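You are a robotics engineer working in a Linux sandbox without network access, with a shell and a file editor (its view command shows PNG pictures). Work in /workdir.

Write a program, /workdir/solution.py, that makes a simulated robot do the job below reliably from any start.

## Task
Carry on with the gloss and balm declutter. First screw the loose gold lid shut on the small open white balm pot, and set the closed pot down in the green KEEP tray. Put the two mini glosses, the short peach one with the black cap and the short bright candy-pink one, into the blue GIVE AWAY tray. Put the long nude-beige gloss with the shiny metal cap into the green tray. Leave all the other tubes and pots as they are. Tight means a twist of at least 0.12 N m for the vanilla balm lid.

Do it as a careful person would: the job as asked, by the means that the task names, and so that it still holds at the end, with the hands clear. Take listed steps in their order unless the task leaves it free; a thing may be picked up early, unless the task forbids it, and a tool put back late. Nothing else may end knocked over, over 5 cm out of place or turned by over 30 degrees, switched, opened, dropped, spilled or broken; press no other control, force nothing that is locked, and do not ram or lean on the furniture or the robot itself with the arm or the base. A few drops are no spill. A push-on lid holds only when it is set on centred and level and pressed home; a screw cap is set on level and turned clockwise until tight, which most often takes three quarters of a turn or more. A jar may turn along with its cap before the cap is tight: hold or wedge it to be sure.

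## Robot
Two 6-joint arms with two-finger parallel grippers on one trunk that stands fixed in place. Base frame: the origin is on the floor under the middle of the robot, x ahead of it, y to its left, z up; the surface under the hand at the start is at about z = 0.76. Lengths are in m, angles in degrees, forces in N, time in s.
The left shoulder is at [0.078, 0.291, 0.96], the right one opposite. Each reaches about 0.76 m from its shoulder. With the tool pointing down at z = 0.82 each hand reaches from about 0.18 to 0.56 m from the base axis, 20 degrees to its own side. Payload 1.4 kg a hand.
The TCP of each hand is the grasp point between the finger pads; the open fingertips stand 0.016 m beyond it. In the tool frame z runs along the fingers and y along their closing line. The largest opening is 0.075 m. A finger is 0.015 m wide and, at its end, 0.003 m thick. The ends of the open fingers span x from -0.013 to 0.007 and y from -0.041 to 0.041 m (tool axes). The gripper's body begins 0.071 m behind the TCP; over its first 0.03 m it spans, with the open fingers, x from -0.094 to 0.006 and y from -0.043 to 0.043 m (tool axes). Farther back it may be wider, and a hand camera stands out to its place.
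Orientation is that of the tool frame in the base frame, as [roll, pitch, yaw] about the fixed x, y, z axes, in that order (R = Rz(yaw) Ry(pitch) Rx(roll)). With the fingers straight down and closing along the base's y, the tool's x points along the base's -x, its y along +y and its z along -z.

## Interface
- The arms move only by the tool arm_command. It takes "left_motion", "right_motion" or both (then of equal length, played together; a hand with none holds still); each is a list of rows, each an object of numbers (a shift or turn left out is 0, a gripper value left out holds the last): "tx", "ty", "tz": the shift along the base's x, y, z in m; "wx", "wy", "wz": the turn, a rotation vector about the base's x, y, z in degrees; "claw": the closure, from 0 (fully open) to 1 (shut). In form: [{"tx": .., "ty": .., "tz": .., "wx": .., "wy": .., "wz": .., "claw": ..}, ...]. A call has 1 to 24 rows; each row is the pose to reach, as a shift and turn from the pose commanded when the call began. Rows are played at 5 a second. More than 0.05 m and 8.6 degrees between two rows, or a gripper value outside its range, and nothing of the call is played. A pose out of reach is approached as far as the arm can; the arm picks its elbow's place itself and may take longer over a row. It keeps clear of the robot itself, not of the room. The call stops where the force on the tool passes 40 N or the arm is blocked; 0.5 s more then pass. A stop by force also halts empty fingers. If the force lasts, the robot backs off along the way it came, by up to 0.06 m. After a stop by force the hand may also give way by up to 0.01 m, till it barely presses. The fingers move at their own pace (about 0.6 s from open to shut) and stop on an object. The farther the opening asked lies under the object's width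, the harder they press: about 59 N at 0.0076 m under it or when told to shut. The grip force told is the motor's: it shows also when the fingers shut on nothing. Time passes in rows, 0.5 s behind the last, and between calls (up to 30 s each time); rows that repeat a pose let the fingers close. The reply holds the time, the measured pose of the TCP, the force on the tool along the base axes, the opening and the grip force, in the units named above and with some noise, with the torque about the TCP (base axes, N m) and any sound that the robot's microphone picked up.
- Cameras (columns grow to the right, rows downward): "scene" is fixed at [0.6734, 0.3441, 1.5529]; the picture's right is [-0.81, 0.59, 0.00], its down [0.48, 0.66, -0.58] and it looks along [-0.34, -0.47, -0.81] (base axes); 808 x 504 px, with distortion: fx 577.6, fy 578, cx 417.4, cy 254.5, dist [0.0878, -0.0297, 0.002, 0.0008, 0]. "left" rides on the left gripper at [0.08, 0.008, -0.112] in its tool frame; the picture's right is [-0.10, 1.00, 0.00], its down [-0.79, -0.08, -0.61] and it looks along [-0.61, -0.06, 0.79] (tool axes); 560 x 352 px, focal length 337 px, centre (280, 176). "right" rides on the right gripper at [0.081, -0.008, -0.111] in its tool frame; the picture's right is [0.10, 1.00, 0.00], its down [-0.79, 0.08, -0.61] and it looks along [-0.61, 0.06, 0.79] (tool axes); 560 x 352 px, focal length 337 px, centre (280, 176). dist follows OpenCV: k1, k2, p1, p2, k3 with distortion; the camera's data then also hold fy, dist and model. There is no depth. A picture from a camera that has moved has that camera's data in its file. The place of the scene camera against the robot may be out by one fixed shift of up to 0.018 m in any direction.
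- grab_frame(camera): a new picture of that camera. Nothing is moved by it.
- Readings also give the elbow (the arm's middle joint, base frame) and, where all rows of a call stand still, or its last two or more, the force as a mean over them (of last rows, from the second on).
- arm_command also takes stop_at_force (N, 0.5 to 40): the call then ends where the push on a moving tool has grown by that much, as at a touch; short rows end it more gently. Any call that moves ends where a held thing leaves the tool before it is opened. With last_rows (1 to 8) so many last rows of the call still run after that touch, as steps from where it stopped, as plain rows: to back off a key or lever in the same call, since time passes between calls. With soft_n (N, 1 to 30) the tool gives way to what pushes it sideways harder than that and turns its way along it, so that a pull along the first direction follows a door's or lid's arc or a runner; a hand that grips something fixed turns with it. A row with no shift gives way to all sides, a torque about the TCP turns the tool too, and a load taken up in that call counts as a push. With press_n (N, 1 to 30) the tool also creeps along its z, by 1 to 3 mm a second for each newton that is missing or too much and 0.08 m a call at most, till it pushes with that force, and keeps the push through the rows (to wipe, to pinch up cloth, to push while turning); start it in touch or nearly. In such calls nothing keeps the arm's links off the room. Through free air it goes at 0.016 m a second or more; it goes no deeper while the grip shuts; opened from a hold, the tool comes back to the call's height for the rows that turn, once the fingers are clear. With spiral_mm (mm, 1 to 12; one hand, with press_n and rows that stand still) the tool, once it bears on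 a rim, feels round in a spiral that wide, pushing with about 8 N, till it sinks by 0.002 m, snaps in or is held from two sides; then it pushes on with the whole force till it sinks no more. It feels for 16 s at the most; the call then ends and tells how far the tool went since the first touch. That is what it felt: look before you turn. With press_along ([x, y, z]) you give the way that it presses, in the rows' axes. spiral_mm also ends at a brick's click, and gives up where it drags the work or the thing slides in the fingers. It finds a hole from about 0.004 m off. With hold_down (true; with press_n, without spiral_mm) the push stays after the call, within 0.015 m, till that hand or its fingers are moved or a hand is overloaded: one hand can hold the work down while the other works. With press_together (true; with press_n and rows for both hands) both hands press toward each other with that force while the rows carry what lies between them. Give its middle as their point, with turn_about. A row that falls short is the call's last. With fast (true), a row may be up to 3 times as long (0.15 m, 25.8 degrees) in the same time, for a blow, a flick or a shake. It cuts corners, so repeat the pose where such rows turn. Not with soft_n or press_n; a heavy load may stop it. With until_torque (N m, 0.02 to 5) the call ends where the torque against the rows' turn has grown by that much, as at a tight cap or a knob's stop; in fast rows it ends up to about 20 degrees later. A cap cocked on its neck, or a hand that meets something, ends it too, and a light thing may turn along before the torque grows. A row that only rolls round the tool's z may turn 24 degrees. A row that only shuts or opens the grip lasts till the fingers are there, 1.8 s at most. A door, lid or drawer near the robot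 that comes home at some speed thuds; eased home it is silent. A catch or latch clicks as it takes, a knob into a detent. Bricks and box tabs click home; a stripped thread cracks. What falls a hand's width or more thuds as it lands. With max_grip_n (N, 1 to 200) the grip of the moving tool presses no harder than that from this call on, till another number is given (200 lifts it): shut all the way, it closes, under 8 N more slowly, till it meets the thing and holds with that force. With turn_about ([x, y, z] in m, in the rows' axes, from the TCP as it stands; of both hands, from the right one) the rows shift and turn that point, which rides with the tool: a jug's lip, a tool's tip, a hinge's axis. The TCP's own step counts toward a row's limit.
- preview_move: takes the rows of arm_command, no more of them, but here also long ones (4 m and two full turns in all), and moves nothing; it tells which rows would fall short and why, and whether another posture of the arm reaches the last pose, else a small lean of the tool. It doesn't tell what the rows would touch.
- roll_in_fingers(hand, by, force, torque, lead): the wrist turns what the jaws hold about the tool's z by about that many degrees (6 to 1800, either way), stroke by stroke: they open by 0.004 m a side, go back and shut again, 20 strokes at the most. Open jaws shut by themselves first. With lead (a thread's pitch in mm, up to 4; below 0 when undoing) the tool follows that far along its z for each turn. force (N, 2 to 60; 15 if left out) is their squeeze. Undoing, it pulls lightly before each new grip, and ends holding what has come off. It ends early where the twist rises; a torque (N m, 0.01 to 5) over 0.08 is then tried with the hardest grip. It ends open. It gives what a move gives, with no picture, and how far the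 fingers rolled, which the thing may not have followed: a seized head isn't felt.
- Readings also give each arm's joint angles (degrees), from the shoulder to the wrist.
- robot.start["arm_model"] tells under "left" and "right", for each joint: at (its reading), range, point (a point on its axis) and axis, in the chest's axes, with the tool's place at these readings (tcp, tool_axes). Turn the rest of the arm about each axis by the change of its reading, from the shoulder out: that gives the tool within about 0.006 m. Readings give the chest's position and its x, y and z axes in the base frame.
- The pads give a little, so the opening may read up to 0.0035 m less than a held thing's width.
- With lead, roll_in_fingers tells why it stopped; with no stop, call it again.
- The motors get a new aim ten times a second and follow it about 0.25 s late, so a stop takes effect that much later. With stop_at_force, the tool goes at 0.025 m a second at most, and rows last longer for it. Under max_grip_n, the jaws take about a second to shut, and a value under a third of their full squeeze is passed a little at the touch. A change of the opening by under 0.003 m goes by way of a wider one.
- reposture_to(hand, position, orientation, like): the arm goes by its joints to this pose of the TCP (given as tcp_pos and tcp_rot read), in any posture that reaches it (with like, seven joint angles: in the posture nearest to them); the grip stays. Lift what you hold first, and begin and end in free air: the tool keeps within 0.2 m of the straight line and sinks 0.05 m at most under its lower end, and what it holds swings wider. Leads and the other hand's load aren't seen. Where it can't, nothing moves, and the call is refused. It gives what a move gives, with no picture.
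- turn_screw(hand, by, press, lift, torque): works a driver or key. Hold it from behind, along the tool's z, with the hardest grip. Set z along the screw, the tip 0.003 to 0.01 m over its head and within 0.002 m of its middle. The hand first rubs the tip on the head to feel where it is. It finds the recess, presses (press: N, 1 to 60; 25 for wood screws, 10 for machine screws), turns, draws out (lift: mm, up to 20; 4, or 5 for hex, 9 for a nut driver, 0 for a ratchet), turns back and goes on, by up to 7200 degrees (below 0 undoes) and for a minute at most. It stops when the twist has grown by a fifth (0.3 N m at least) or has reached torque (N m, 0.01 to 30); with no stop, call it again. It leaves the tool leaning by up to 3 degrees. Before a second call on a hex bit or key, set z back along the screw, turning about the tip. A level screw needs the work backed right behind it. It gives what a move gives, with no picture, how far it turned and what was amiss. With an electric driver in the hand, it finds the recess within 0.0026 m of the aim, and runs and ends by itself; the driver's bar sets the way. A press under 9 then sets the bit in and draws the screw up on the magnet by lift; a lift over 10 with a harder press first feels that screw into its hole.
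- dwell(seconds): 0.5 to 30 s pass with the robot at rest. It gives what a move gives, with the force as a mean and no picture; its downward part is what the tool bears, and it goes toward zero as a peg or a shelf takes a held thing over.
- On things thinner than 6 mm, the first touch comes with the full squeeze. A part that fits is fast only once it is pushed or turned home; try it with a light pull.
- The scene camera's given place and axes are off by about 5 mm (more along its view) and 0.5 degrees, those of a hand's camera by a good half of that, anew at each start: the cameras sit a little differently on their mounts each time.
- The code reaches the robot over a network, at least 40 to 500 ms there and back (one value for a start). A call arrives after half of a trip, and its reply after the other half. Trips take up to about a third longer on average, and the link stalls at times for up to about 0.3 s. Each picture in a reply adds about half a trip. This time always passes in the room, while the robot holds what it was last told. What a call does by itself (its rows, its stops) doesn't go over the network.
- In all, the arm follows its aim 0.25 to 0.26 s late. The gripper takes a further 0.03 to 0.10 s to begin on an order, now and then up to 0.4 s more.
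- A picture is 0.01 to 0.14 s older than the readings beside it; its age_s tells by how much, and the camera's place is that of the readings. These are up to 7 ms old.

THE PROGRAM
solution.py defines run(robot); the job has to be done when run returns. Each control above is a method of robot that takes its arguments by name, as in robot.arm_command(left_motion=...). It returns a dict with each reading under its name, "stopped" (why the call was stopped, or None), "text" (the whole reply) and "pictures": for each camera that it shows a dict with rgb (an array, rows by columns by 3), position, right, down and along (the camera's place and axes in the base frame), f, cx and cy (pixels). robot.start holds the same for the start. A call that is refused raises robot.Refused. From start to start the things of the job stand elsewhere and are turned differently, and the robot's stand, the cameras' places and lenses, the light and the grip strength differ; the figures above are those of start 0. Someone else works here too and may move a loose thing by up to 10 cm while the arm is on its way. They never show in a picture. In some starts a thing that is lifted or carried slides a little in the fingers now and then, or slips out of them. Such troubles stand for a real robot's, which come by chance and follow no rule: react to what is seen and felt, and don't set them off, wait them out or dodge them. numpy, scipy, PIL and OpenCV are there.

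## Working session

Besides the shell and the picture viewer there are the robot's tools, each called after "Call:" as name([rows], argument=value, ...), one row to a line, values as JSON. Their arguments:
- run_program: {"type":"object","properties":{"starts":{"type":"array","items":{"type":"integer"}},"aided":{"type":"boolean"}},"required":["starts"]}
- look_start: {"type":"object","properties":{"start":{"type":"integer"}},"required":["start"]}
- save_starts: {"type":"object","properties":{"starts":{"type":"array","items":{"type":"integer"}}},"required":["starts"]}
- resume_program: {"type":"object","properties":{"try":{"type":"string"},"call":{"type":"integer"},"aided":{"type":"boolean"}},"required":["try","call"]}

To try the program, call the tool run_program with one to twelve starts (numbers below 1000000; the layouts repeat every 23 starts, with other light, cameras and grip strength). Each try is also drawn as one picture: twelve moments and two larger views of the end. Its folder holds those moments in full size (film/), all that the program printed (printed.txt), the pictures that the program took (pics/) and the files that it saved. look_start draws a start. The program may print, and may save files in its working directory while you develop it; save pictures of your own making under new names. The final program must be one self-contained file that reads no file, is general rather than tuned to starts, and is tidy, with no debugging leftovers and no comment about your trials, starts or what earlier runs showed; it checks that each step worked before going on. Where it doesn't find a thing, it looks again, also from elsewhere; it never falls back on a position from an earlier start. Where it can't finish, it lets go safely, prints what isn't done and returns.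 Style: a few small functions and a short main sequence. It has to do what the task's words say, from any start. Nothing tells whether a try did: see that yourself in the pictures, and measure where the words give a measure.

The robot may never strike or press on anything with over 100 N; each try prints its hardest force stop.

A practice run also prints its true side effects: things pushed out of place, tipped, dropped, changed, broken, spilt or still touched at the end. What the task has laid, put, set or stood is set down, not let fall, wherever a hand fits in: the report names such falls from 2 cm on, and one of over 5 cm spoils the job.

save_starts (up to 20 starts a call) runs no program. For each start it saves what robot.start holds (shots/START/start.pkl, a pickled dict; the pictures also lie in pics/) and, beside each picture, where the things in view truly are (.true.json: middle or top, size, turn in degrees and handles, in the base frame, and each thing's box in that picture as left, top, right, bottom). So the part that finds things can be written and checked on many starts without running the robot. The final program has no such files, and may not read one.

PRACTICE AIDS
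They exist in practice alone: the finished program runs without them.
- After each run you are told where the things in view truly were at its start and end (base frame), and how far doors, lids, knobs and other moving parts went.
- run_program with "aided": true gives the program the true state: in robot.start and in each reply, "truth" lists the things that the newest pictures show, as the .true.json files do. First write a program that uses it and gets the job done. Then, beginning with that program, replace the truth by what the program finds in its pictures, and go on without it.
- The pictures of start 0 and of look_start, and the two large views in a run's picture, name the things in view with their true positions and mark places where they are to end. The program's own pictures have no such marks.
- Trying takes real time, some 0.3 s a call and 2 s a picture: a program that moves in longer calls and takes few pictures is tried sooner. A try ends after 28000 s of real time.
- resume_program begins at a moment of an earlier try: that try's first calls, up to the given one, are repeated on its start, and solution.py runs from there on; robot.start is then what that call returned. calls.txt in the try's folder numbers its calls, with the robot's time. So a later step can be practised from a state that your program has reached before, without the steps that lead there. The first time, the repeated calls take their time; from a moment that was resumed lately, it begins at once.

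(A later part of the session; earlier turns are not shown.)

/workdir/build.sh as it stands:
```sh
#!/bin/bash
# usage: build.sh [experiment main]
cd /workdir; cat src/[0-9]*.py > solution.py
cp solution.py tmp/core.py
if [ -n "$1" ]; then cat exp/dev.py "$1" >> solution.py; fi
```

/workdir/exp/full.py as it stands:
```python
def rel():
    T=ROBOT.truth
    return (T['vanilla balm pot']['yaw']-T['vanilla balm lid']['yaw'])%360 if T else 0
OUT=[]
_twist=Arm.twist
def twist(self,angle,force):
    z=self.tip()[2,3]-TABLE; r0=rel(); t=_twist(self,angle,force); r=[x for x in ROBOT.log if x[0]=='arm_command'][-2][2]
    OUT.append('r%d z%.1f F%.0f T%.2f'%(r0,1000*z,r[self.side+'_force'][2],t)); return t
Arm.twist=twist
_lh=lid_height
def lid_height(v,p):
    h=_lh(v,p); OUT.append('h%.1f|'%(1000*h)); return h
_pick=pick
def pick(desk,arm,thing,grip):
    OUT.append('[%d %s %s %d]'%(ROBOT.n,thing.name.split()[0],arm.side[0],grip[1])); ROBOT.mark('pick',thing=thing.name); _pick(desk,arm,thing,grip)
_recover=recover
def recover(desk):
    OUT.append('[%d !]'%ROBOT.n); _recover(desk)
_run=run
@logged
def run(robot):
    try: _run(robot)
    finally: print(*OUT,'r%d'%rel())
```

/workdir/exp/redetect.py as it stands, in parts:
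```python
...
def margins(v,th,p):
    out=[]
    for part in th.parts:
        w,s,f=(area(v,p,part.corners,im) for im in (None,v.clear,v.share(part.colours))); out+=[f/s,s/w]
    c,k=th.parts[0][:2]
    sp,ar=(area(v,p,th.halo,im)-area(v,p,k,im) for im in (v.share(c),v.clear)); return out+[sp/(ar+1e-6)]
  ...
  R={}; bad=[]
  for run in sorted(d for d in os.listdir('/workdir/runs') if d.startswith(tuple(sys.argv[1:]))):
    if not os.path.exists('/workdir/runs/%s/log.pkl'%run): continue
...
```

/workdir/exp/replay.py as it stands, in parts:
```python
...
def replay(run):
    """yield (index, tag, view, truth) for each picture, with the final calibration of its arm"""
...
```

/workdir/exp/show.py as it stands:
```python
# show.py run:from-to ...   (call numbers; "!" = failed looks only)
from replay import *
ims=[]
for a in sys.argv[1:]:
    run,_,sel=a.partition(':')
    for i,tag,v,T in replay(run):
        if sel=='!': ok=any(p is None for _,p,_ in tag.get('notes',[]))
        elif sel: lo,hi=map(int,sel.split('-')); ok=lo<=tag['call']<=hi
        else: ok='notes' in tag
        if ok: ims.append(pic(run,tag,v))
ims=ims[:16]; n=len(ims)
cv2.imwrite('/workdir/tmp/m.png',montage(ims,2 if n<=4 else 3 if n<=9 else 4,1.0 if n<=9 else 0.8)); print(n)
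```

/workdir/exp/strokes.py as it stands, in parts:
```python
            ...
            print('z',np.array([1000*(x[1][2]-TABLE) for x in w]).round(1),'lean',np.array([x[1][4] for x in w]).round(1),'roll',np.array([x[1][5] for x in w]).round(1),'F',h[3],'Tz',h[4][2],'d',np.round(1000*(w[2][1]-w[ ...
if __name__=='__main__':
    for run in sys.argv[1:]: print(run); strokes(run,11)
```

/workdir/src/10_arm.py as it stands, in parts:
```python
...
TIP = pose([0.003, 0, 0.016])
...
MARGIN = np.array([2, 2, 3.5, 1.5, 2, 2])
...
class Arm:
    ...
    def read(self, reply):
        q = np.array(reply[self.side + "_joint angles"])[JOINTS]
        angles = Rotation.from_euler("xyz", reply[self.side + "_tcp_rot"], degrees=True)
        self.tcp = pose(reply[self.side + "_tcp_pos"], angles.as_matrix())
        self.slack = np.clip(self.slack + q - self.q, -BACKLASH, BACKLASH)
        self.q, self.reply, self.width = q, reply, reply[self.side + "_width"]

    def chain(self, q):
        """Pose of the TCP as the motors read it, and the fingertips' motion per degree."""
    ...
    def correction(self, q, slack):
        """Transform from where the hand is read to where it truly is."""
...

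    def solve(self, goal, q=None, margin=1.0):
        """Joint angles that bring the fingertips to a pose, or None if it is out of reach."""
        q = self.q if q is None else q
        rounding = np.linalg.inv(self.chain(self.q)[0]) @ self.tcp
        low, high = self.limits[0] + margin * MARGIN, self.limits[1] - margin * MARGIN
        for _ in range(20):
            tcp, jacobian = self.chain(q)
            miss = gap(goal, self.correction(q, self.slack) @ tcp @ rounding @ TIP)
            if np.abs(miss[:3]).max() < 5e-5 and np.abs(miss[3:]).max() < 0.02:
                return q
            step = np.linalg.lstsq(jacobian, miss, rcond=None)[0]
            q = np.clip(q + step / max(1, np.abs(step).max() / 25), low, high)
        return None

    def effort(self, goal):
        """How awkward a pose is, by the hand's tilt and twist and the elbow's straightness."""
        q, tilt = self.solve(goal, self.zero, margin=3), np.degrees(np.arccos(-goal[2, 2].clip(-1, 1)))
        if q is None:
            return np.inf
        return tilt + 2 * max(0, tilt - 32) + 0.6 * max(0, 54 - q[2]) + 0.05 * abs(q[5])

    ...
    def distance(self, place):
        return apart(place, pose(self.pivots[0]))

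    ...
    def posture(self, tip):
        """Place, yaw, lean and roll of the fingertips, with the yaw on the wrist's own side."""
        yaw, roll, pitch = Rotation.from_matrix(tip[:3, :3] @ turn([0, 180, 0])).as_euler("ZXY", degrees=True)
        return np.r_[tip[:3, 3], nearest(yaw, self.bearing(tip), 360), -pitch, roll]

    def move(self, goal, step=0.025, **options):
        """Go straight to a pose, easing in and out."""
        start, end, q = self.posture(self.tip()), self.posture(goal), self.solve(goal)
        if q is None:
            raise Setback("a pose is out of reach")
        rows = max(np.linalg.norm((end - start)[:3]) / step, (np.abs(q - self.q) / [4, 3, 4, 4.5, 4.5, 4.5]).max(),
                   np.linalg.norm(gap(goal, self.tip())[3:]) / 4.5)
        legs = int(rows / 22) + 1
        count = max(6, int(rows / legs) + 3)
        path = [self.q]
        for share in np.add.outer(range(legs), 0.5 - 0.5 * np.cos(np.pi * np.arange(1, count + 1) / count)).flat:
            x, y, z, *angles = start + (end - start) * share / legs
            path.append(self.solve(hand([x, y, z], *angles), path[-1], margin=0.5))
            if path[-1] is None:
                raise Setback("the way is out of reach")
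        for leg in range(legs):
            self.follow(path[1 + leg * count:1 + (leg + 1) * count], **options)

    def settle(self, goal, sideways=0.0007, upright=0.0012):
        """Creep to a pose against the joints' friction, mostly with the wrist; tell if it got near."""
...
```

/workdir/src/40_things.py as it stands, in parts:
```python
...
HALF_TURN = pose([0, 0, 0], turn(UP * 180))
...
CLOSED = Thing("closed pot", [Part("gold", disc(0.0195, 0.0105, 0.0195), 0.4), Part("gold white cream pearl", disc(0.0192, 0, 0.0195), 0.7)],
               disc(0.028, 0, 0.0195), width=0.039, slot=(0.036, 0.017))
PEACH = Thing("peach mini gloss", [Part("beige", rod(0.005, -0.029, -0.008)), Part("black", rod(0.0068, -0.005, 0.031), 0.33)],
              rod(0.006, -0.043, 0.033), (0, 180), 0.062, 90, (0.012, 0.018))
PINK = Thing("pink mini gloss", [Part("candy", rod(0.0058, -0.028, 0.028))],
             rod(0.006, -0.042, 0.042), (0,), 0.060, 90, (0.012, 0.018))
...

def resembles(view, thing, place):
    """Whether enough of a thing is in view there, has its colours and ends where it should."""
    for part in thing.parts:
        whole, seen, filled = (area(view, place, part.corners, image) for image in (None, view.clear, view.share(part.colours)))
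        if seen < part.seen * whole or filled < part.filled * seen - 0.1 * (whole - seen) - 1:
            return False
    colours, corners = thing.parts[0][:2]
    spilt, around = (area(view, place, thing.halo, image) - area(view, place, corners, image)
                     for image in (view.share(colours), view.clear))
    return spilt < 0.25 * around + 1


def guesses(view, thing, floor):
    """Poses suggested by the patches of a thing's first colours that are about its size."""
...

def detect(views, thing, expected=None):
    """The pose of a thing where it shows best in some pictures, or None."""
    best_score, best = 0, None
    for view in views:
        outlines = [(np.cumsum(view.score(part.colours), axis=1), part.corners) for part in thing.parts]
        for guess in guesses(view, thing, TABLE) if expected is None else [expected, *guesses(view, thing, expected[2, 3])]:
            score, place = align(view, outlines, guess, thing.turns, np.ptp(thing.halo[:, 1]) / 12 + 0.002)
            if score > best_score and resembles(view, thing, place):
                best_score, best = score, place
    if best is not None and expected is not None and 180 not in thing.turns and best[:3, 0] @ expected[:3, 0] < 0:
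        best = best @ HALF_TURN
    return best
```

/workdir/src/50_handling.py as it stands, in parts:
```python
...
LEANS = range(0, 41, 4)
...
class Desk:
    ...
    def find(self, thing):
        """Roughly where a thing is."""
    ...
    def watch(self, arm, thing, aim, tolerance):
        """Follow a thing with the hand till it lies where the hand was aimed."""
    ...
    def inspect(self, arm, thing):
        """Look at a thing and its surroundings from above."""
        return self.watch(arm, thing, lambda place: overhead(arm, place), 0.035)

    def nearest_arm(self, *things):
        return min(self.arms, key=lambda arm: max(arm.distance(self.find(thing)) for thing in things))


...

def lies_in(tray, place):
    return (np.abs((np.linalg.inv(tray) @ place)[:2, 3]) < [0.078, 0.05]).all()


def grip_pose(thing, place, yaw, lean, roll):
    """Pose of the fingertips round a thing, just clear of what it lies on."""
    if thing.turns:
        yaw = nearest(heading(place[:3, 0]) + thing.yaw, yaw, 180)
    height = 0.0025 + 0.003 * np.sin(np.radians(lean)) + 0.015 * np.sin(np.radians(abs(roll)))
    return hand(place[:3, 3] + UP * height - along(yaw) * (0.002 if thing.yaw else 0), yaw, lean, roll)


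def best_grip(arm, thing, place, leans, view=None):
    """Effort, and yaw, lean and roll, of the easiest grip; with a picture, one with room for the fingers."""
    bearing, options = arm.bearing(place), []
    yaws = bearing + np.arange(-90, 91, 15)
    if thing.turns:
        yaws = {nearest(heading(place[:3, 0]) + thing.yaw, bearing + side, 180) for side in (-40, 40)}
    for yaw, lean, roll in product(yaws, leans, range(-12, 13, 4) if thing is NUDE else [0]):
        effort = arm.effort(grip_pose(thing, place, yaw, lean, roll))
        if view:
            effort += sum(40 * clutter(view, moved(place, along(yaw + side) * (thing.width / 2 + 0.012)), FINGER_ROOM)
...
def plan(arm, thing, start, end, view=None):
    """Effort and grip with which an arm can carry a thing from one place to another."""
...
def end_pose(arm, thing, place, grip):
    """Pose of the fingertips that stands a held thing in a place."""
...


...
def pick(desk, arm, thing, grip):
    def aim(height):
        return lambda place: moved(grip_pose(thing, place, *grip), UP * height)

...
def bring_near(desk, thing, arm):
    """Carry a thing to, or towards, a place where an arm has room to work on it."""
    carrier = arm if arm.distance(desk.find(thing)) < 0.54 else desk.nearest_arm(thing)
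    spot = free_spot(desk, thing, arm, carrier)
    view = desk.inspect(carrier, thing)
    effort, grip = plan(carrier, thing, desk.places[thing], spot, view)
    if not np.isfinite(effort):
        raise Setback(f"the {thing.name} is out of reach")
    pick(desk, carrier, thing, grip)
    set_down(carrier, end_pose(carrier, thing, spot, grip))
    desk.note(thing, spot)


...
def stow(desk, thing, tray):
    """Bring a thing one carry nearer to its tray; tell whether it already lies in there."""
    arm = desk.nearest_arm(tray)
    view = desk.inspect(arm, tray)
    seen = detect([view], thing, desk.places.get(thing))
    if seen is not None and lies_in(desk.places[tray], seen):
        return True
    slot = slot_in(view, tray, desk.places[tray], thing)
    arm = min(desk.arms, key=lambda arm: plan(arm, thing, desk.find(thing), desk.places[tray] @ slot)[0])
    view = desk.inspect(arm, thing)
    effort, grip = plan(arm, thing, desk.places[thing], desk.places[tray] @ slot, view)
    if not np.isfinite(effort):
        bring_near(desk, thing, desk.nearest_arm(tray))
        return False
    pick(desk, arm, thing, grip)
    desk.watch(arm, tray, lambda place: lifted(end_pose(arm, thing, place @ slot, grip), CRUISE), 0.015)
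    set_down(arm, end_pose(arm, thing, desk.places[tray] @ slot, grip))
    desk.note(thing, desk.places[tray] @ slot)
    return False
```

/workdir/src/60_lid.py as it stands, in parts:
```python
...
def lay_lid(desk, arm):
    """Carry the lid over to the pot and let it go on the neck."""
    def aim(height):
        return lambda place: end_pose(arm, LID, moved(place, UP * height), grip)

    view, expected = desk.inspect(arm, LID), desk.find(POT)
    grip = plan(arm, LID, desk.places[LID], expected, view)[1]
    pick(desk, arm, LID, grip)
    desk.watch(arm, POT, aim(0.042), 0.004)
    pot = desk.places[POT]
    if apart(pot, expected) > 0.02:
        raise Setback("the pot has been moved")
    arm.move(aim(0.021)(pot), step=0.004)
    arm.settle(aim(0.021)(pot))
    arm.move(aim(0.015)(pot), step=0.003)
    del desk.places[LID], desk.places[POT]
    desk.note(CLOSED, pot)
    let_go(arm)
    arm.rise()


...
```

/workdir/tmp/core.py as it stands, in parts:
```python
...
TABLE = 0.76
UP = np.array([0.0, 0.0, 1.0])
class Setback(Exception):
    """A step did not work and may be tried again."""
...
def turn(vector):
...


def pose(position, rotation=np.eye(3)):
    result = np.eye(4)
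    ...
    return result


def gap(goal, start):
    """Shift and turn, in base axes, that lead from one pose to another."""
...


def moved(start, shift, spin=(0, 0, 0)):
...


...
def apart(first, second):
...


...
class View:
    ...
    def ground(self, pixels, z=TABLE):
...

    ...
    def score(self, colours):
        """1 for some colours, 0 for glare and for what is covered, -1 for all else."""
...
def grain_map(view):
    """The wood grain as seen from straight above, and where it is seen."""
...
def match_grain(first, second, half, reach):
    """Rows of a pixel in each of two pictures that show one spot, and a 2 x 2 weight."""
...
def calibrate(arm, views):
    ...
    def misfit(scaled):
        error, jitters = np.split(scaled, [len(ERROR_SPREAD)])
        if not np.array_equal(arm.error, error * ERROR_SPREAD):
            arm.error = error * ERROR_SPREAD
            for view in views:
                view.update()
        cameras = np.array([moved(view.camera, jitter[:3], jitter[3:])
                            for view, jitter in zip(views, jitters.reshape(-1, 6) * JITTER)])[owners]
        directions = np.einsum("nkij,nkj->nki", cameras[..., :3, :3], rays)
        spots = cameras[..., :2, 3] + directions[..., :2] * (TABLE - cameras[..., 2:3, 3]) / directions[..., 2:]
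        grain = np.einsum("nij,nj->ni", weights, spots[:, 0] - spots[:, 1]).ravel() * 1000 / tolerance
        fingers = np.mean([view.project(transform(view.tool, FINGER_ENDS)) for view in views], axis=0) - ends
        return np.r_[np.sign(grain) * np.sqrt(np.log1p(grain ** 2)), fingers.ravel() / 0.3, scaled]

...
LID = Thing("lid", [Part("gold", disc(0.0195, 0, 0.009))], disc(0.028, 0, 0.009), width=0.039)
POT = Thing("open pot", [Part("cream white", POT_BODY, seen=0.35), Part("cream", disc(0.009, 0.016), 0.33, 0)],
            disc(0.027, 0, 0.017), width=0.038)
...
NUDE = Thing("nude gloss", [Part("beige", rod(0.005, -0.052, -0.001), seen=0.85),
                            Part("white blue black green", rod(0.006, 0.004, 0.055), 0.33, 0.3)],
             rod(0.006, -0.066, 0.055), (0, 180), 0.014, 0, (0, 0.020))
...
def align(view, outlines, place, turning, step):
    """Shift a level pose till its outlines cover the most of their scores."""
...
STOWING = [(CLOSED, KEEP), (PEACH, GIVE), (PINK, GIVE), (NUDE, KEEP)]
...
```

View /workdir/tmp/m.png

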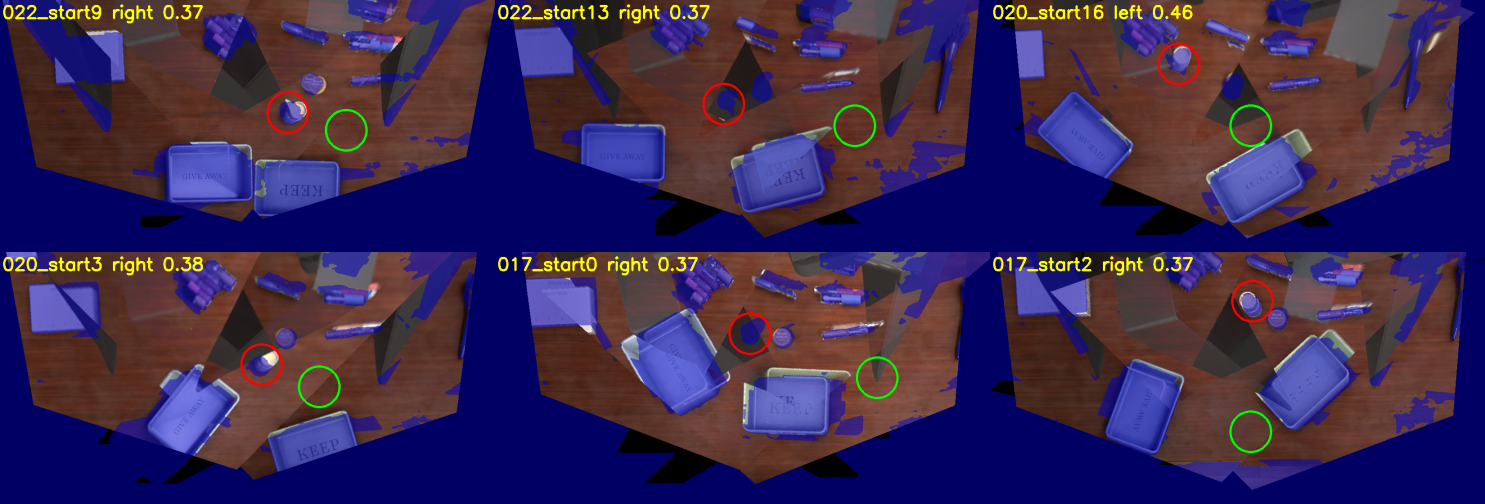

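Call:
run_program(starts=[13], aided=true)

```text
start 13: the program ran to its end; ended at 1249 s after 596 calls; force stops 0; side effects: none; picture: runs/026_start13/film.png
truly, at the start (base frame, m): vanilla balm pot middle [0.478, 0.041, 0.768], turned -144.0 degrees; keep tray top [0.331, -0.088, 0.764], turned 104.0 degrees; peach mini lip gloss middle [0.59, 0.163, 0.767], turned -39.0 degrees; give away tray middle [0.352, 0.268, 0.774], turned -90.0 degrees; pink mini lip gloss middle [0.601, 0.154, 0.766], turned -39.0 degrees; nude lip gloss middle [0.529, -0.165, 0.767], turned -174.0 degrees; keep tray middle [0.331, -0.088, 0.774], turned 104.0 degrees; vanilla balm lid middle [0.52, -0.04, 0.764], turned -90.0 degrees; nude lip gloss wand middle [0.531, -0.184, 0.767], turned -174.0 degrees; peach mini lip gloss wand middle [0.6, 0.175, 0.767], turned -39.0 degrees; dusty rose lip gloss middle [0.619, 0.153, 0.767], turned -40.0 degrees; pink mini lip gloss wand middle [0.609, 0.163, 0.766], turned -39.0 degrees; plum lip gloss middle [0.627, 0.139, 0.767], turned -40.0 degrees; pearl lip oil middle [0.636, 0.108, 0.769], turned -40.0 degrees; slim lilac lip gloss middle [0.641, 0.136, 0.765], turned -41.0 degrees; dusty rose lip gloss wand middle [0.63, 0.166, 0.767], turned -40.0 degrees
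truly, at the end (base frame, m): vanilla balm pot middle [0.437, -0.235, 0.768], turned 154.0 degrees; keep tray top [0.331, -0.088, 0.764], turned 104.0 degrees; peach mini lip gloss middle [0.332, 0.265, 0.771], turned -1.0 degrees; give away tray middle [0.352, 0.268, 0.774], turned -90.0 degrees; pink mini lip gloss middle [0.363, 0.246, 0.77], turned 1.0 degrees; nude lip gloss middle [0.309, -0.074, 0.771], turned -166.0 degrees; keep tray middle [0.331, -0.088, 0.774], turned 104.0 degrees; peach mini lip gloss wand middle [0.332, 0.281, 0.771], turned -1.0 degrees; pink mini lip gloss wand middle [0.363, 0.258, 0.77], turned 1.0 degrees; glass of water middle [0.5, -0.55, 0.806], turned -90.0 degrees; nude lip gloss wand middle [0.314, -0.093, 0.771], turned -166.0 degrees; makeup brush middle [0.56, -0.44, 0.776], turned -10.0 degrees; swatch tile middle [0.58, 0.455, 0.763], turned -87.0 degrees; clear lip gloss wand middle [0.603, -0.171, 0.767], turned 176.0 degrees
Trying again: the open pot is not to be seen
Trying again: a pose is out of reach
Trying again: a pose is out of reach
Trying again: a pose is out of reach
Trying again: a pose is out of reach
Trying again: a pose is out of reach
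Trying again: a pose is out of reach
Not done: the lid is not tight on the balm pot.
Trying again: a pose is out of reach
Trying again: a pose is out of reach
Trying again: a pose is out of reach
Trying again: a pose is out of reach
Trying again: a pose is out of reach
Trying again: a pose is out of reach
Trying again: a pose is out of reach
Trying again: a pose is out of reach
Trying again: a pose is out of reach
Trying again: a pose is out of reach
Trying again: a pose is out of reach
Trying again: a pose is out of reach
Trying again: a pose is out of reach
Trying again: a pose is out of reach
Not done: the closed pot is not in the green tray.
[66 open l 8] [96 open r 0] [128 lid r 0] [171 !] [247 open r 0] [274 lid r 0] [279 !] [348 open r 0] [374 lid r 0] [380 !] [381 !] [382 !] [383 !] [384 !] [385 !] [386 !] [387 !] [388 !] [389 !] [390 !] [391 !] [392 !] [393 !] [394 !] [395 !] [396 !] [397 !] [398 !] [470 peach l 24] [503 pink l 28] [552 nude r 0] r244
```

```bash
cd /workdir/exp && python3 show.py 026_start13:150-172 026_start13:270-280 026_start13:370-381
```

```text
5
```

View /workdir/tmp/m.png

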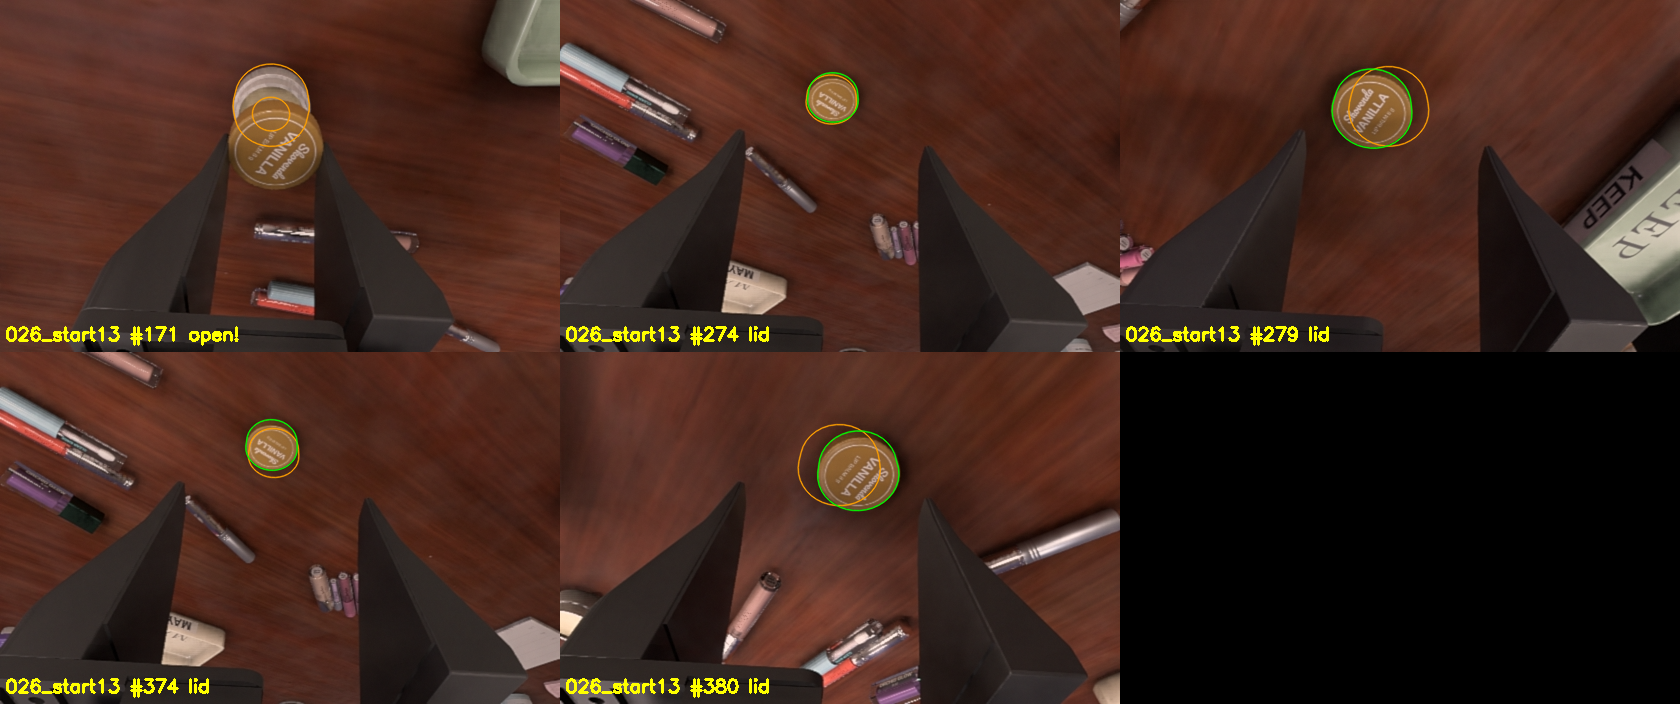

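```bash
cd /workdir/exp && python3 - <<'E'
from replay import *
for i,tag,v,T in replay('026_start13'):
    if 60<tag['call']<385 and 'notes' in tag:
        print(tag['call'],tag['camera'],[(n,None if p is None else np.round(p[:2,3],3).tolist()) for n,p,b in tag['notes']],T['vanilla balm pot']['centre'][:2],T['vanilla balm lid']['centre'])
E
```

```text
66 left [('open pot', [0.486, 0.036])] [0.478, 0.041] [0.52, -0.04, 0.764]
70 left [('open pot', [0.486, 0.037])] [0.478, 0.041] [0.52, -0.04, 0.764]
73 left [('open pot', [0.485, 0.037]), ('open pot', [0.3, 0.08])] [0.478, 0.041] [0.52, -0.04, 0.764]
96 right [('open pot', [0.276, 0.081])] [0.293, 0.084] [0.52, -0.04, 0.764]
100 right [('open pot', [0.275, 0.081])] [0.293, 0.084] [0.52, -0.04, 0.764]
103 right [('open pot', [0.275, 0.081]), ('open pot', [0.43, -0.25])] [0.293, 0.084] [0.52, -0.04, 0.764]
128 right [('lid', [0.504, -0.045])] [0.45, -0.244] [0.52, -0.04, 0.764]
133 right [('lid', [0.51, -0.043])] [0.45, -0.244] [0.52, -0.04, 0.764]
137 right [('lid', [0.51, -0.041])] [0.45, -0.244] [0.52, -0.04, 0.764]
171 right [('open pot', None)] [0.45, -0.244] [0.448, -0.242, 0.805]
240 right [('open pot', [0.432, -0.25])] [0.45, -0.244] [0.524, -0.038, 0.764]
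247 right [('open pot', [0.432, -0.25])] [0.45, -0.244] [0.524, -0.038, 0.764]
251 right [('open pot', [0.43, -0.25])] [0.45, -0.244] [0.524, -0.038, 0.764]
254 right [('open pot', [0.43, -0.25]), ('open pot', [0.38, -0.3])] [0.45, -0.244] [0.524, -0.038, 0.764]
274 right [('lid', [0.508, -0.042])] [0.396, -0.293] [0.524, -0.038, 0.764]
279 right [('lid', [0.514, -0.036])] [0.396, -0.293] [0.524, -0.038, 0.764]
348 right [('open pot', [0.378, -0.299])] [0.396, -0.293] [0.524, -0.038, 0.764]
352 right [('open pot', [0.375, -0.3])] [0.396, -0.293] [0.524, -0.038, 0.764]
355 right [('open pot', [0.376, -0.299]), ('open pot', [0.42, -0.24])] [0.396, -0.293] [0.524, -0.038, 0.764]
374 right [('lid', [0.509, -0.041])] [0.437, -0.235] [0.524, -0.038, 0.764]
380 right [('lid', [0.518, -0.038])] [0.437, -0.235] [0.524, -0.038, 0.764]
```

```bash
cd /workdir/exp && cat > localz.py <<'E'
from replay import *
def localise(view,refs,maps):
    cam0=view.camera.copy(); x=np.zeros(6); tip=(view.tool@TIP)[:3,3]
    def cam(x):
        M=pose(tip+x[:3]/1000)@pose([0,0,0],turn(x[3:]))@pose(-tip); return M@cam0
    K=np.linalg.inv(view.lens)
    for half,reach,tol in[(20,14,1.0),(14,3,0.25)]:
        view.camera=cam(x); view.matrix=view.lens@np.linalg.inv(view.camera)[:3]; g=grain_map(view); A=[];B=[];W=[]
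        for r,m in zip(refs,maps):
            f=match_grain(g,m,half,reach); A.append(f[:,:2]); B.append(r.ground(f[:,2:4])); W.append(f[:,4:].reshape(-1,2,2))
        A,B,W=map(np.concatenate,(A,B,W))
        if len(A)<15: return None,len(A)
        def res(x):
            c=cam(x); d=(np.c_[A,np.ones(len(A))]@K.T)@c[:3,:3].T; s=c[:2,3]+d[:,:2]*(TABLE-c[2,3])/d[:,2:]
            g=np.einsum('nij,nj->ni',W,s-B).ravel()*1000/tol; return np.r_[np.sign(g)*np.sqrt(np.log1p(g**2)),x/[10,10,10,3,3,3]]
        x=least_squares(res,x).x
    return x,len(A)
if __name__=='__main__':
  for run in sys.argv[1:]:
    R=[x for x in replay(run) if x[2].arm]
    for side in('left','right'):
        V=[x for x in R if x[2].arm.side==side]; refs=[x[2] for x in V[:9]]; maps=[grain_map(v) for v in refs]; out=''; last=None
        for i,tag,v,T in V[9:]:
            tip=v.tool@TIP
            if tip[2,3]>TABLE+0.05 or 'notes' not in tag or (last is not None and np.abs(v.q-last).max()<6): continue
            last=v.q; x,n=localise(v,refs,maps)
            out+=' e%d:'%v.q[2]+('-' if x is None else '%.0f,%.0f,%.1f'%tuple(x[:3]))
        print(run,side,out)
E
python3 localz.py 026_start13 022_start9 017_start0 017_start2 017_start4 020_start3 020_start16
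```

```text
026_start13 left  e41:-0,0,0.9 e45:-0,1,0.1 e116:2,-1,-0.5 e46:-1,1,0.2 e105:1,-0,-0.6
026_start13 right  e58:-1,-0,-0.0 e37:-5,-3,-1.9 e86:1,-1,-0.5 e31:-8,-6,-2.5 e104:2,-0,0.3 e31:-10,-5,-2.5 e62:-0,-0,-0.6 e115:-0,0,-1.1
022_start9 left 
022_start9 right  e50:0,0,1.0 e51:-1,0,-0.2
017_start0 left  e47:-1,2,0.9 e65:0,0,0.3 e47:-1,1,0.6 e72:1,-0,-0.2
017_start0 right  e64:0,-0,0.8
017_start2 left  e36:-3,1,0.6 e123:1,0,-0.8
017_start2 right 
017_start4 left  e52:-2,0,-0.5 e114:2,1,-0.6 e52:-2,1,-0.3 e113:2,0,-1.0
017_start4 right  e58:-1,1,0.7 e116:1,-0,-0.6
020_start3 left 
020_start3 right  e47:-0,2,0.5 e55:-0,-1,0.7
020_start16 left  e47:-0,-1,0.6 e53:-0,-0,-0.4
020_start16 right 
```

```bash
cd /workdir && python3 - <<'E'
p='src/10_arm.py'; s=open(p).read()
s=s.replace("0.6 * max(0, 54 - q[2]) + 0.05 * abs(q[5])","0.8 * max(0, 58 - q[2]) + 2 * max(0, 46 - q[2]) + 0.05 * abs(q[5])")
s=s.replace("start, end, q = self.posture(self.tip()), self.posture(goal), self.solve(goal)","start, end, q = self.posture(self.tip()), self.posture(goal), self.solve(goal, self.zero)")
s=s.replace('''    def solve(self, goal, q=None, margin=1.0):''','''    def solve(self, goal, q, margin=1.0):''').replace("        q = self.q if q is None else q\n","")
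open(p,'w').write(s)
p='src/50_handling.py'; s=open(p).read()
s=s.replace("carrier = arm if arm.distance(desk.find(thing)) < 0.54 else desk.nearest_arm(thing)",
"carrier = min(desk.arms, key=lambda other: best_grip(other, thing, desk.find(thing), LEANS)[0] + 25 * (other is not arm))")
open(p,'w').write(s)
p='src/60_lid.py'; s=open(p).read()
a=s.index('    def aim(height)'); b=s.index('    del desk.places')
s=s[:a]+'''    def over(place, height):
        return end_pose(arm, LID, moved(place, UP * height), grip)

    view, expected = desk.inspect(arm, LID), desk.find(POT)
    grip = plan(arm, LID, desk.places[LID], expected, view)[1]
    pick(desk, arm, LID, grip)
    desk.watch(arm, POT, lambda place: over(place, 0.037) @ pose([-0.018, 0, 0]), 0.006)
    pot = desk.places[POT]
    if apart(pot, expected) > 0.04:
        raise Setback("the pot has been moved")
    arm.move(over(pot, 0.021), step=0.004)
    arm.settle(over(pot, 0.021))
    arm.move(over(pot, 0.015), step=0.003)
'''+s[b:]
open(p,'w').write(s)
E
./build.sh exp/full.py; cd exp; cat > iktest.py <<'E'
from replay import *
R=replay('026_start13'); arm=[x for x in R if x[1]['call']==380][0][2].arm
rng=np.random.default_rng(0); bad=0; n=0
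for k in range(400):
    q=np.array([rng.uniform(-20,70),rng.uniform(10,60),rng.uniform(32,125),rng.uniform(30,85),rng.uniform(60,120),rng.uniform(-110,110)])
    if (q<arm.limits[0]+MARGIN).any() or (q>arm.limits[1]-MARGIN).any(): continue
    t,_=arm.chain(q); g=arm.correction(q,arm.slack)@t@TIP
    if g[2,2]>-0.7: continue
    n+=1; s=arm.solve(g,arm.zero)
    if s is None or np.abs(s-q).max()>1: bad+=1; print(q,s)
print(n,bad,arm.limits)
E
python3 iktest.py | tail -12
```

```text
310 0 [[-148.  -88.   26.  -88.    2. -118.]
 [ 173.  118.  175.   88.  178.  118.]]
```

Call:
run_program(starts=[13,16], aided=true)

```text
start 13: the program ran to its end; ended at 1624 s after 772 calls; force stops 0; side effects: none; picture: runs/027_start13/film.png
truly, at the start (base frame, m): vanilla balm pot middle [0.478, 0.041, 0.768], turned -144.0 degrees; keep tray top [0.331, -0.088, 0.764], turned 104.0 degrees; peach mini lip gloss middle [0.59, 0.163, 0.767], turned -39.0 degrees; give away tray middle [0.352, 0.268, 0.774], turned -90.0 degrees; pink mini lip gloss middle [0.601, 0.154, 0.766], turned -39.0 degrees; nude lip gloss middle [0.529, -0.165, 0.767], turned -174.0 degrees; keep tray middle [0.331, -0.088, 0.774], turned 104.0 degrees; vanilla balm lid middle [0.52, -0.04, 0.764], turned -90.0 degrees; nude lip gloss wand middle [0.531, -0.184, 0.767], turned -174.0 degrees; peach mini lip gloss wand middle [0.6, 0.175, 0.767], turned -39.0 degrees; dusty rose lip gloss middle [0.619, 0.153, 0.767], turned -40.0 degrees; pink mini lip gloss wand middle [0.609, 0.163, 0.766], turned -39.0 degrees; plum lip gloss middle [0.627, 0.139, 0.767], turned -40.0 degrees; pearl lip oil middle [0.636, 0.108, 0.769], turned -40.0 degrees; slim lilac lip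 gloss middle [0.641, 0.136, 0.765], turned -41.0 degrees; dusty rose lip gloss wand middle [0.63, 0.166, 0.767], turned -40.0 degrees
truly, at the end (base frame, m): vanilla balm pot middle [0.304, -0.06, 0.772], turned 157.0 degrees; keep tray top [0.331, -0.088, 0.764], turned 104.0 degrees; peach mini lip gloss middle [0.332, 0.265, 0.771], turned -1.0 degrees; give away tray middle [0.352, 0.268, 0.774], turned -90.0 degrees; pink mini lip gloss middle [0.374, 0.246, 0.77], turned 1.0 degrees; nude lip gloss middle [0.347, -0.066, 0.771], turned -166.0 degrees; keep tray middle [0.331, -0.088, 0.774], turned 104.0 degrees; peach mini lip gloss wand middle [0.332, 0.281, 0.771], turned -1.0 degrees; pink mini lip gloss wand middle [0.374, 0.258, 0.77], turned 1.0 degrees; glass of water middle [0.5, -0.55, 0.806], turned -90.0 degrees; nude lip gloss wand middle [0.351, -0.084, 0.771], turned -166.0 degrees; makeup brush middle [0.56, -0.44, 0.776], turned -10.0 degrees; vanilla balm lid middle [0.304, -0.06, 0.779], turned 117.0 degrees; swatch tile middle [0.58, 0.455, 0.763], turned -87.0 degrees; clear lip gloss wand middle [0.603, -0.171, 0.767], turned 176.0 degrees
Trying again: the nude gloss is not to be seen
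Trying again: the nude gloss is not to be seen
Trying again: the nude gloss is not to be seen
Trying again: the nude gloss is not to be seen
Trying again: the nude gloss is not to be seen
Trying again: the nude gloss is not to be seen
Trying again: the nude gloss is not to be seen
Not done: the nude gloss is not in the green tray.
[64 open r 16] [91 lid r 0] r46 z15.6 F21 T0.08 h12.5| r132 z14.3 F20 T0.14 h11.9| r219 z15.4 F20 T0.09 h11.4| r307 z15.6 F22 T0.11 h10.8| r29 z15.3 F34 T0.21 h10.1| r40 z14.9 F33 T0.24 h10.3| [233 closed r 0] [267 peach l 28] [303 pink l 32] [339 nude r 0] [372 !] [436 !] [500 !] [565 !] [631 !] [697 !] [760 !] r40

start 16: the program ran to its end; ended at 747 s after 382 calls; force stops 0; side effects: none; picture: runs/027_start16/film.png
truly, at the start (base frame, m): vanilla balm pot middle [0.567, 0.13, 0.768], turned 69.0 degrees; keep tray top [0.317, -0.056, 0.764], turned 119.0 degrees; peach mini lip gloss middle [0.59, 0.213, 0.767], turned -39.0 degrees; give away tray middle [0.386, 0.332, 0.774], turned 48.0 degrees; pink mini lip gloss middle [0.601, 0.204, 0.766], turned -39.0 degrees; nude lip gloss middle [0.529, -0.115, 0.767], turned -174.0 degrees; keep tray middle [0.317, -0.056, 0.774], turned 119.0 degrees; vanilla balm lid middle [0.52, 0.01, 0.764], turned -90.0 degrees; nude lip gloss wand middle [0.531, -0.134, 0.767], turned -174.0 degrees; peach mini lip gloss wand middle [0.6, 0.225, 0.767], turned -39.0 degrees; dusty rose lip gloss middle [0.619, 0.203, 0.767], turned -40.0 degrees; pink mini lip gloss wand middle [0.609, 0.213, 0.766], turned -39.0 degrees; plum lip gloss middle [0.627, 0.189, 0.767], turned -40.0 degrees; pearl lip oil middle [0.636, 0.158, 0.769], turned -40.0 degrees; clear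 lip gloss middle [0.604, -0.102, 0.767], turned 176.0 degrees; slim lilac lip gloss middle [0.641, 0.186, 0.765], turned -41.0 degrees
truly, at the end (base frame, m): vanilla balm pot middle [0.283, -0.029, 0.772], turned -44.0 degrees; keep tray top [0.317, -0.056, 0.764], turned 119.0 degrees; peach mini lip gloss middle [0.371, 0.34, 0.771], turned -55.0 degrees; give away tray middle [0.386, 0.332, 0.774], turned 48.0 degrees; pink mini lip gloss middle [0.381, 0.304, 0.77], turned -42.0 degrees; nude lip gloss middle [0.344, -0.066, 0.771], turned 29.0 degrees; keep tray middle [0.317, -0.056, 0.774], turned 119.0 degrees; peach mini lip gloss wand middle [0.385, 0.349, 0.771], turned -55.0 degrees; pink mini lip gloss wand middle [0.389, 0.313, 0.77], turned -42.0 degrees; glass of water middle [0.5, -0.5, 0.806], turned -90.0 degrees; makeup brush middle [0.56, -0.39, 0.776], turned -10.0 degrees; swatch tile middle [0.58, 0.505, 0.763], turned -87.0 degrees; vanilla balm lid middle [0.283, -0.029, 0.779], turned 169.0 degrees; nude lip gloss wand middle [0.334, -0.05, 0.771], turned 29.0 degrees
[67 open l 20] [90 lid l 20] r147 z14.4 F22 T-0.06 h11.4| r235 z15.9 F21 T0.04 h10.8| r322 z16.8 F22 T0.07 h10.5| r50 z15.3 F22 T0.10 h9.9| r134 z15.8 F34 T0.16 h8.6| r147 z15.2 F35 T0.20 h8.9| [215 closed l 0] [255 peach l 24] [289 pink l 28] [330 nude r 0] r147
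```

```bash
cd /workdir/exp && python3 show.py 027_start13:360-372 027_start16:365-382 && python3 - <<'E'
from redetect import *
for run in('027_start13','027_start16'):
  last=None
  for i,tag,v,T in replay(run):
    for n,p,b in tag.get('notes',[]):
        if n=='nude gloss' and p is not None: last=p
    if 360<tag['call']<=382 and last is not None and v.load is None:
        o=[(np.cumsum(v.score(p.colours),axis=1),p.corners) for p in NUDE.parts]
        sc,p=align(v,o,last,True,0.003); print(run,tag['call'],np.array(margins(v,NUDE,p)),gap(p,last)*[1e3,1e3,1e3,1,1,1])
E
```

```text
8
027_start13 369 [0.49 1.   0.98 1.   0.  ] [ 1.37 -0.15  0.    0.    0.   -2.32]
027_start13 372 [0.5  1.   0.98 1.   0.  ] [ 1.31 -1.11  0.    0.    0.   -1.72]
027_start13 376 [0.49 1.   0.98 1.   0.  ] [ 2.02 -0.24  0.    0.    0.   -2.73]
027_start13 380 [0.   0.   0.99 0.99 0.  ] [ 25.17 -21.94   0.     0.     0.   122.97]
027_start16 367 [0.28 1.   0.98 1.   0.03] [  8.23 -33.51   0.     0.     0.   -19.88]
027_start16 370 [0.18 1.   0.99 1.   0.02] [  1.5  -45.45   0.     0.     0.   -39.24]
027_start16 374 [1. 0. 1. 0. 0.] [ 2.1 -0.9  0.   0.   0.  -2.4]
027_start16 377 [1. 0. 1. 0. 0.] [ 2.1 -0.9  0.   0.   0.  -2.4]
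027_start16 381 [0.25 1.   0.99 1.   0.03] [  8.03 -33.19   0.     0.     0.   -20.61]
```

View /workdir/tmp/m.png

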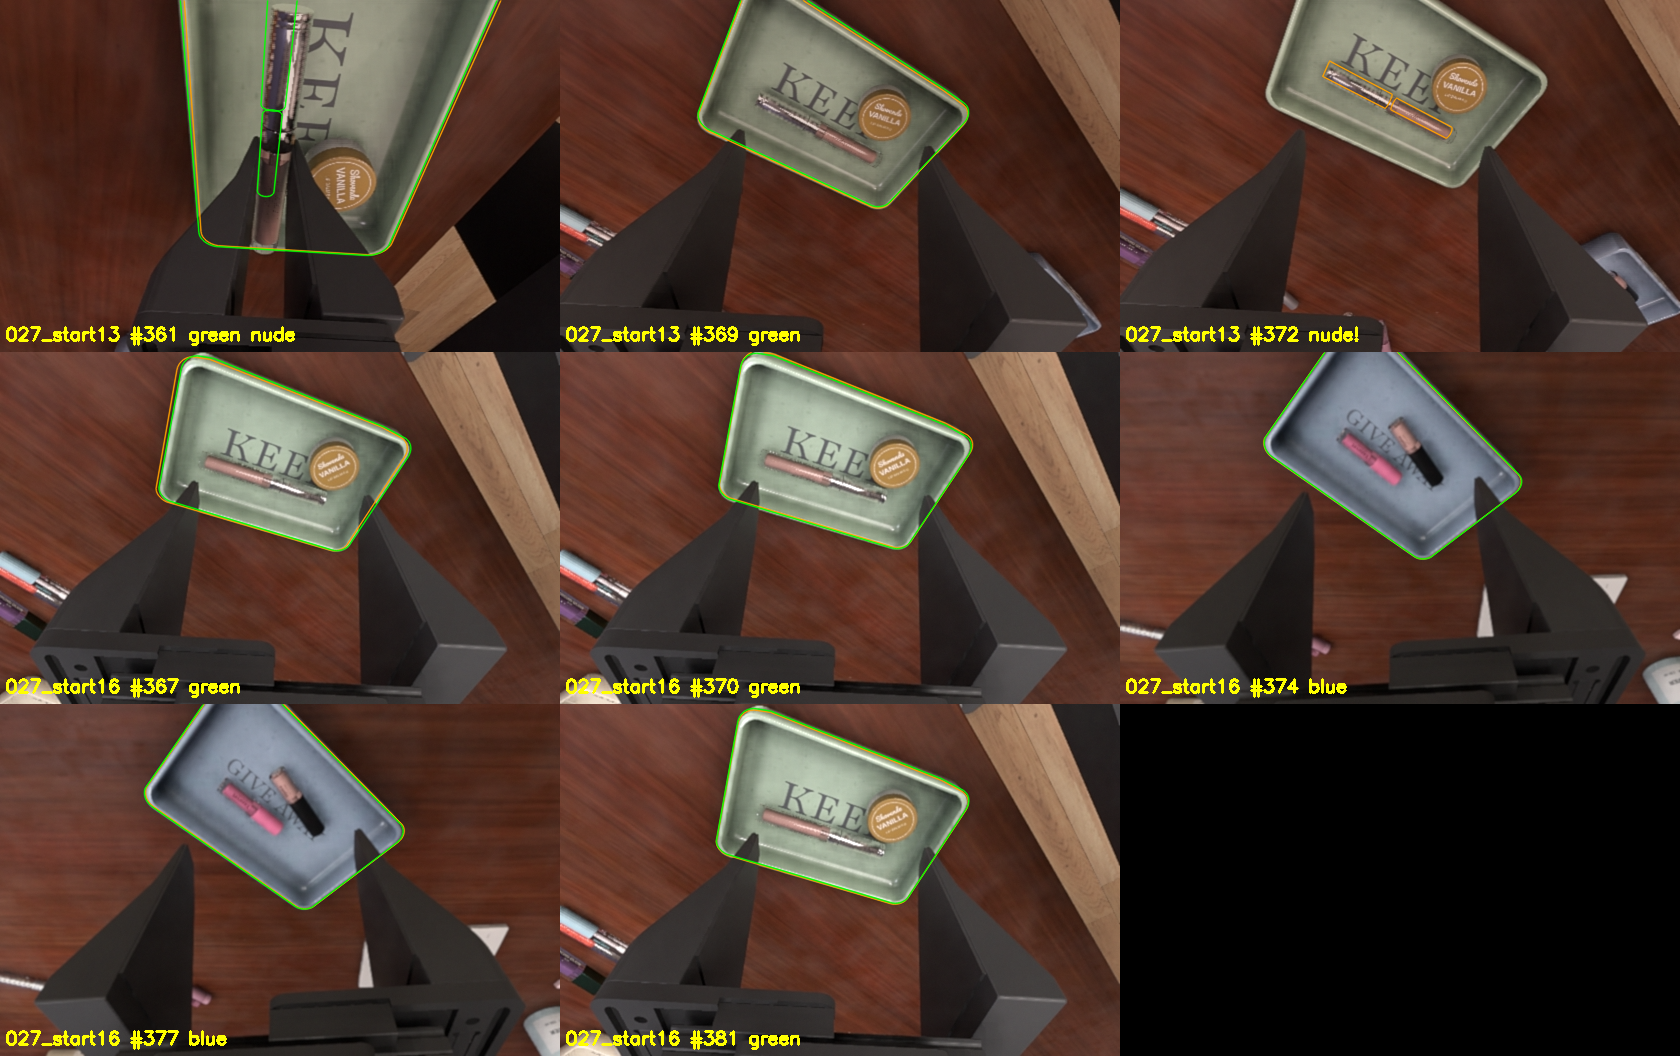

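```bash
cd /workdir && python3 - <<'E'
p='src/40_things.py'; s=open(p).read()
s=s.replace('''def resembles(view, thing, place):''','''def resembles(view, thing, place, strictness=1.0):''')
s=s.replace("filled < part.filled * seen - 0.1 * (whole - seen) - 1:","filled < strictness * part.filled * seen - 0.1 * (whole - seen) - 1:")
a=s.index('def detect(')
s=s[:a]+'''def lies_in(tray, place):
    return (np.abs((np.linalg.inv(tray) @ place)[:2, 3]) < [0.078, 0.05]).all()


def detect(views, thing, expected=None, tray=None):
    """The pose of a thing where it shows best in some pictures, or None. A tray dulls its colours."""
    best_score, best = 0, None
    for view in views:
        outlines = [(np.cumsum(view.score(part.colours), axis=1), part.corners) for part in thing.parts]
        starts = [] if expected is None else [expected, expected @ HALF_TURN][:1 + (180 in thing.turns)]
        for guess in chain(starts, guesses(view, thing, TABLE if expected is None else expected[2, 3])):
            score, place = align(view, outlines, guess, thing.turns, np.ptp(thing.halo[:, 1]) / 12 + 0.002)
            if score > best_score and (resembles(view, thing, place) if tray is None else
                                       lies_in(tray, place) and resembles(view, thing, place, 0.5)):
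                best_score, best = score, place
    if best is not None and expected is not None and 180 not in thing.turns and best[:3, 0] @ expected[:3, 0] < 0:
        best = best @ HALF_TURN
    return best


'''
open(p,'w').write(s)
p='src/50_handling.py'; s=open(p).read()
a=s.index('def lies_in('); b=s.index('def grip_pose(')
s=s[:a]+s[b:]
s=s.replace('''    seen = detect([view], thing, desk.places.get(thing))
    if seen is not None and lies_in(desk.places[tray], seen):
        return True
''','''    if detect([view], thing, desk.places.get(thing), desk.places[tray]) is not None:
        return True
''')
open(p,'w').write(s)
E
./build.sh exp/full.py; cd exp; cat > intray.py <<'E'
from redetect import *
NAME={CLOSED:'vanilla balm lid',PEACH:'peach mini lip gloss',PINK:'pink mini lip gloss',NUDE:'nude lip gloss'}
import collections; C=collections.Counter()
for run in sorted(d for d in os.listdir('/workdir/runs') if d.startswith(tuple(sys.argv[1:]))):
    known={}
    for i,tag,v,T in replay(run):
        notes=tag.get('notes',[])
        if notes and notes[0][1] is not None and 'tray' in notes[0][0] and v.arm and v.load is None and 'load' in tag and notes[0][2] is not None:
            name,p,b=notes[0]; t=T['keep tray' if 'green' in name else 'give away tray']; tp=pose(t['centre'],turn(UP*t['yaw']))
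            for th,tr in STOWING:
                if tr.name==name and NAME[th] in T:
                    true=lies_in(tp,pose(T[NAME[th]]['centre'])); d=detect([v],th,known.get(th.name),p)
                    C[th.name,bool(true),d is not None]+=1
                    if true!=(d is not None): print(run,tag['call'],th.name,true,None if d is None else np.array(margins(v,th,d)))
        for n,p,b in notes: known[n]=p
        for c in('odds','tones'): v.__dict__.pop(c,None)
print(dict(C))
E
python3 intray.py 026 027
```

```text
{('peach mini gloss', False, False): 3, ('pink mini gloss', False, False): 9, ('peach mini gloss', True, True): 15, ('pink mini gloss', True, True): 9, ('closed pot', False, False): 5, ('nude gloss', False, False): 7, ('nude gloss', True, True): 13, ('closed pot', True, True): 15}
```

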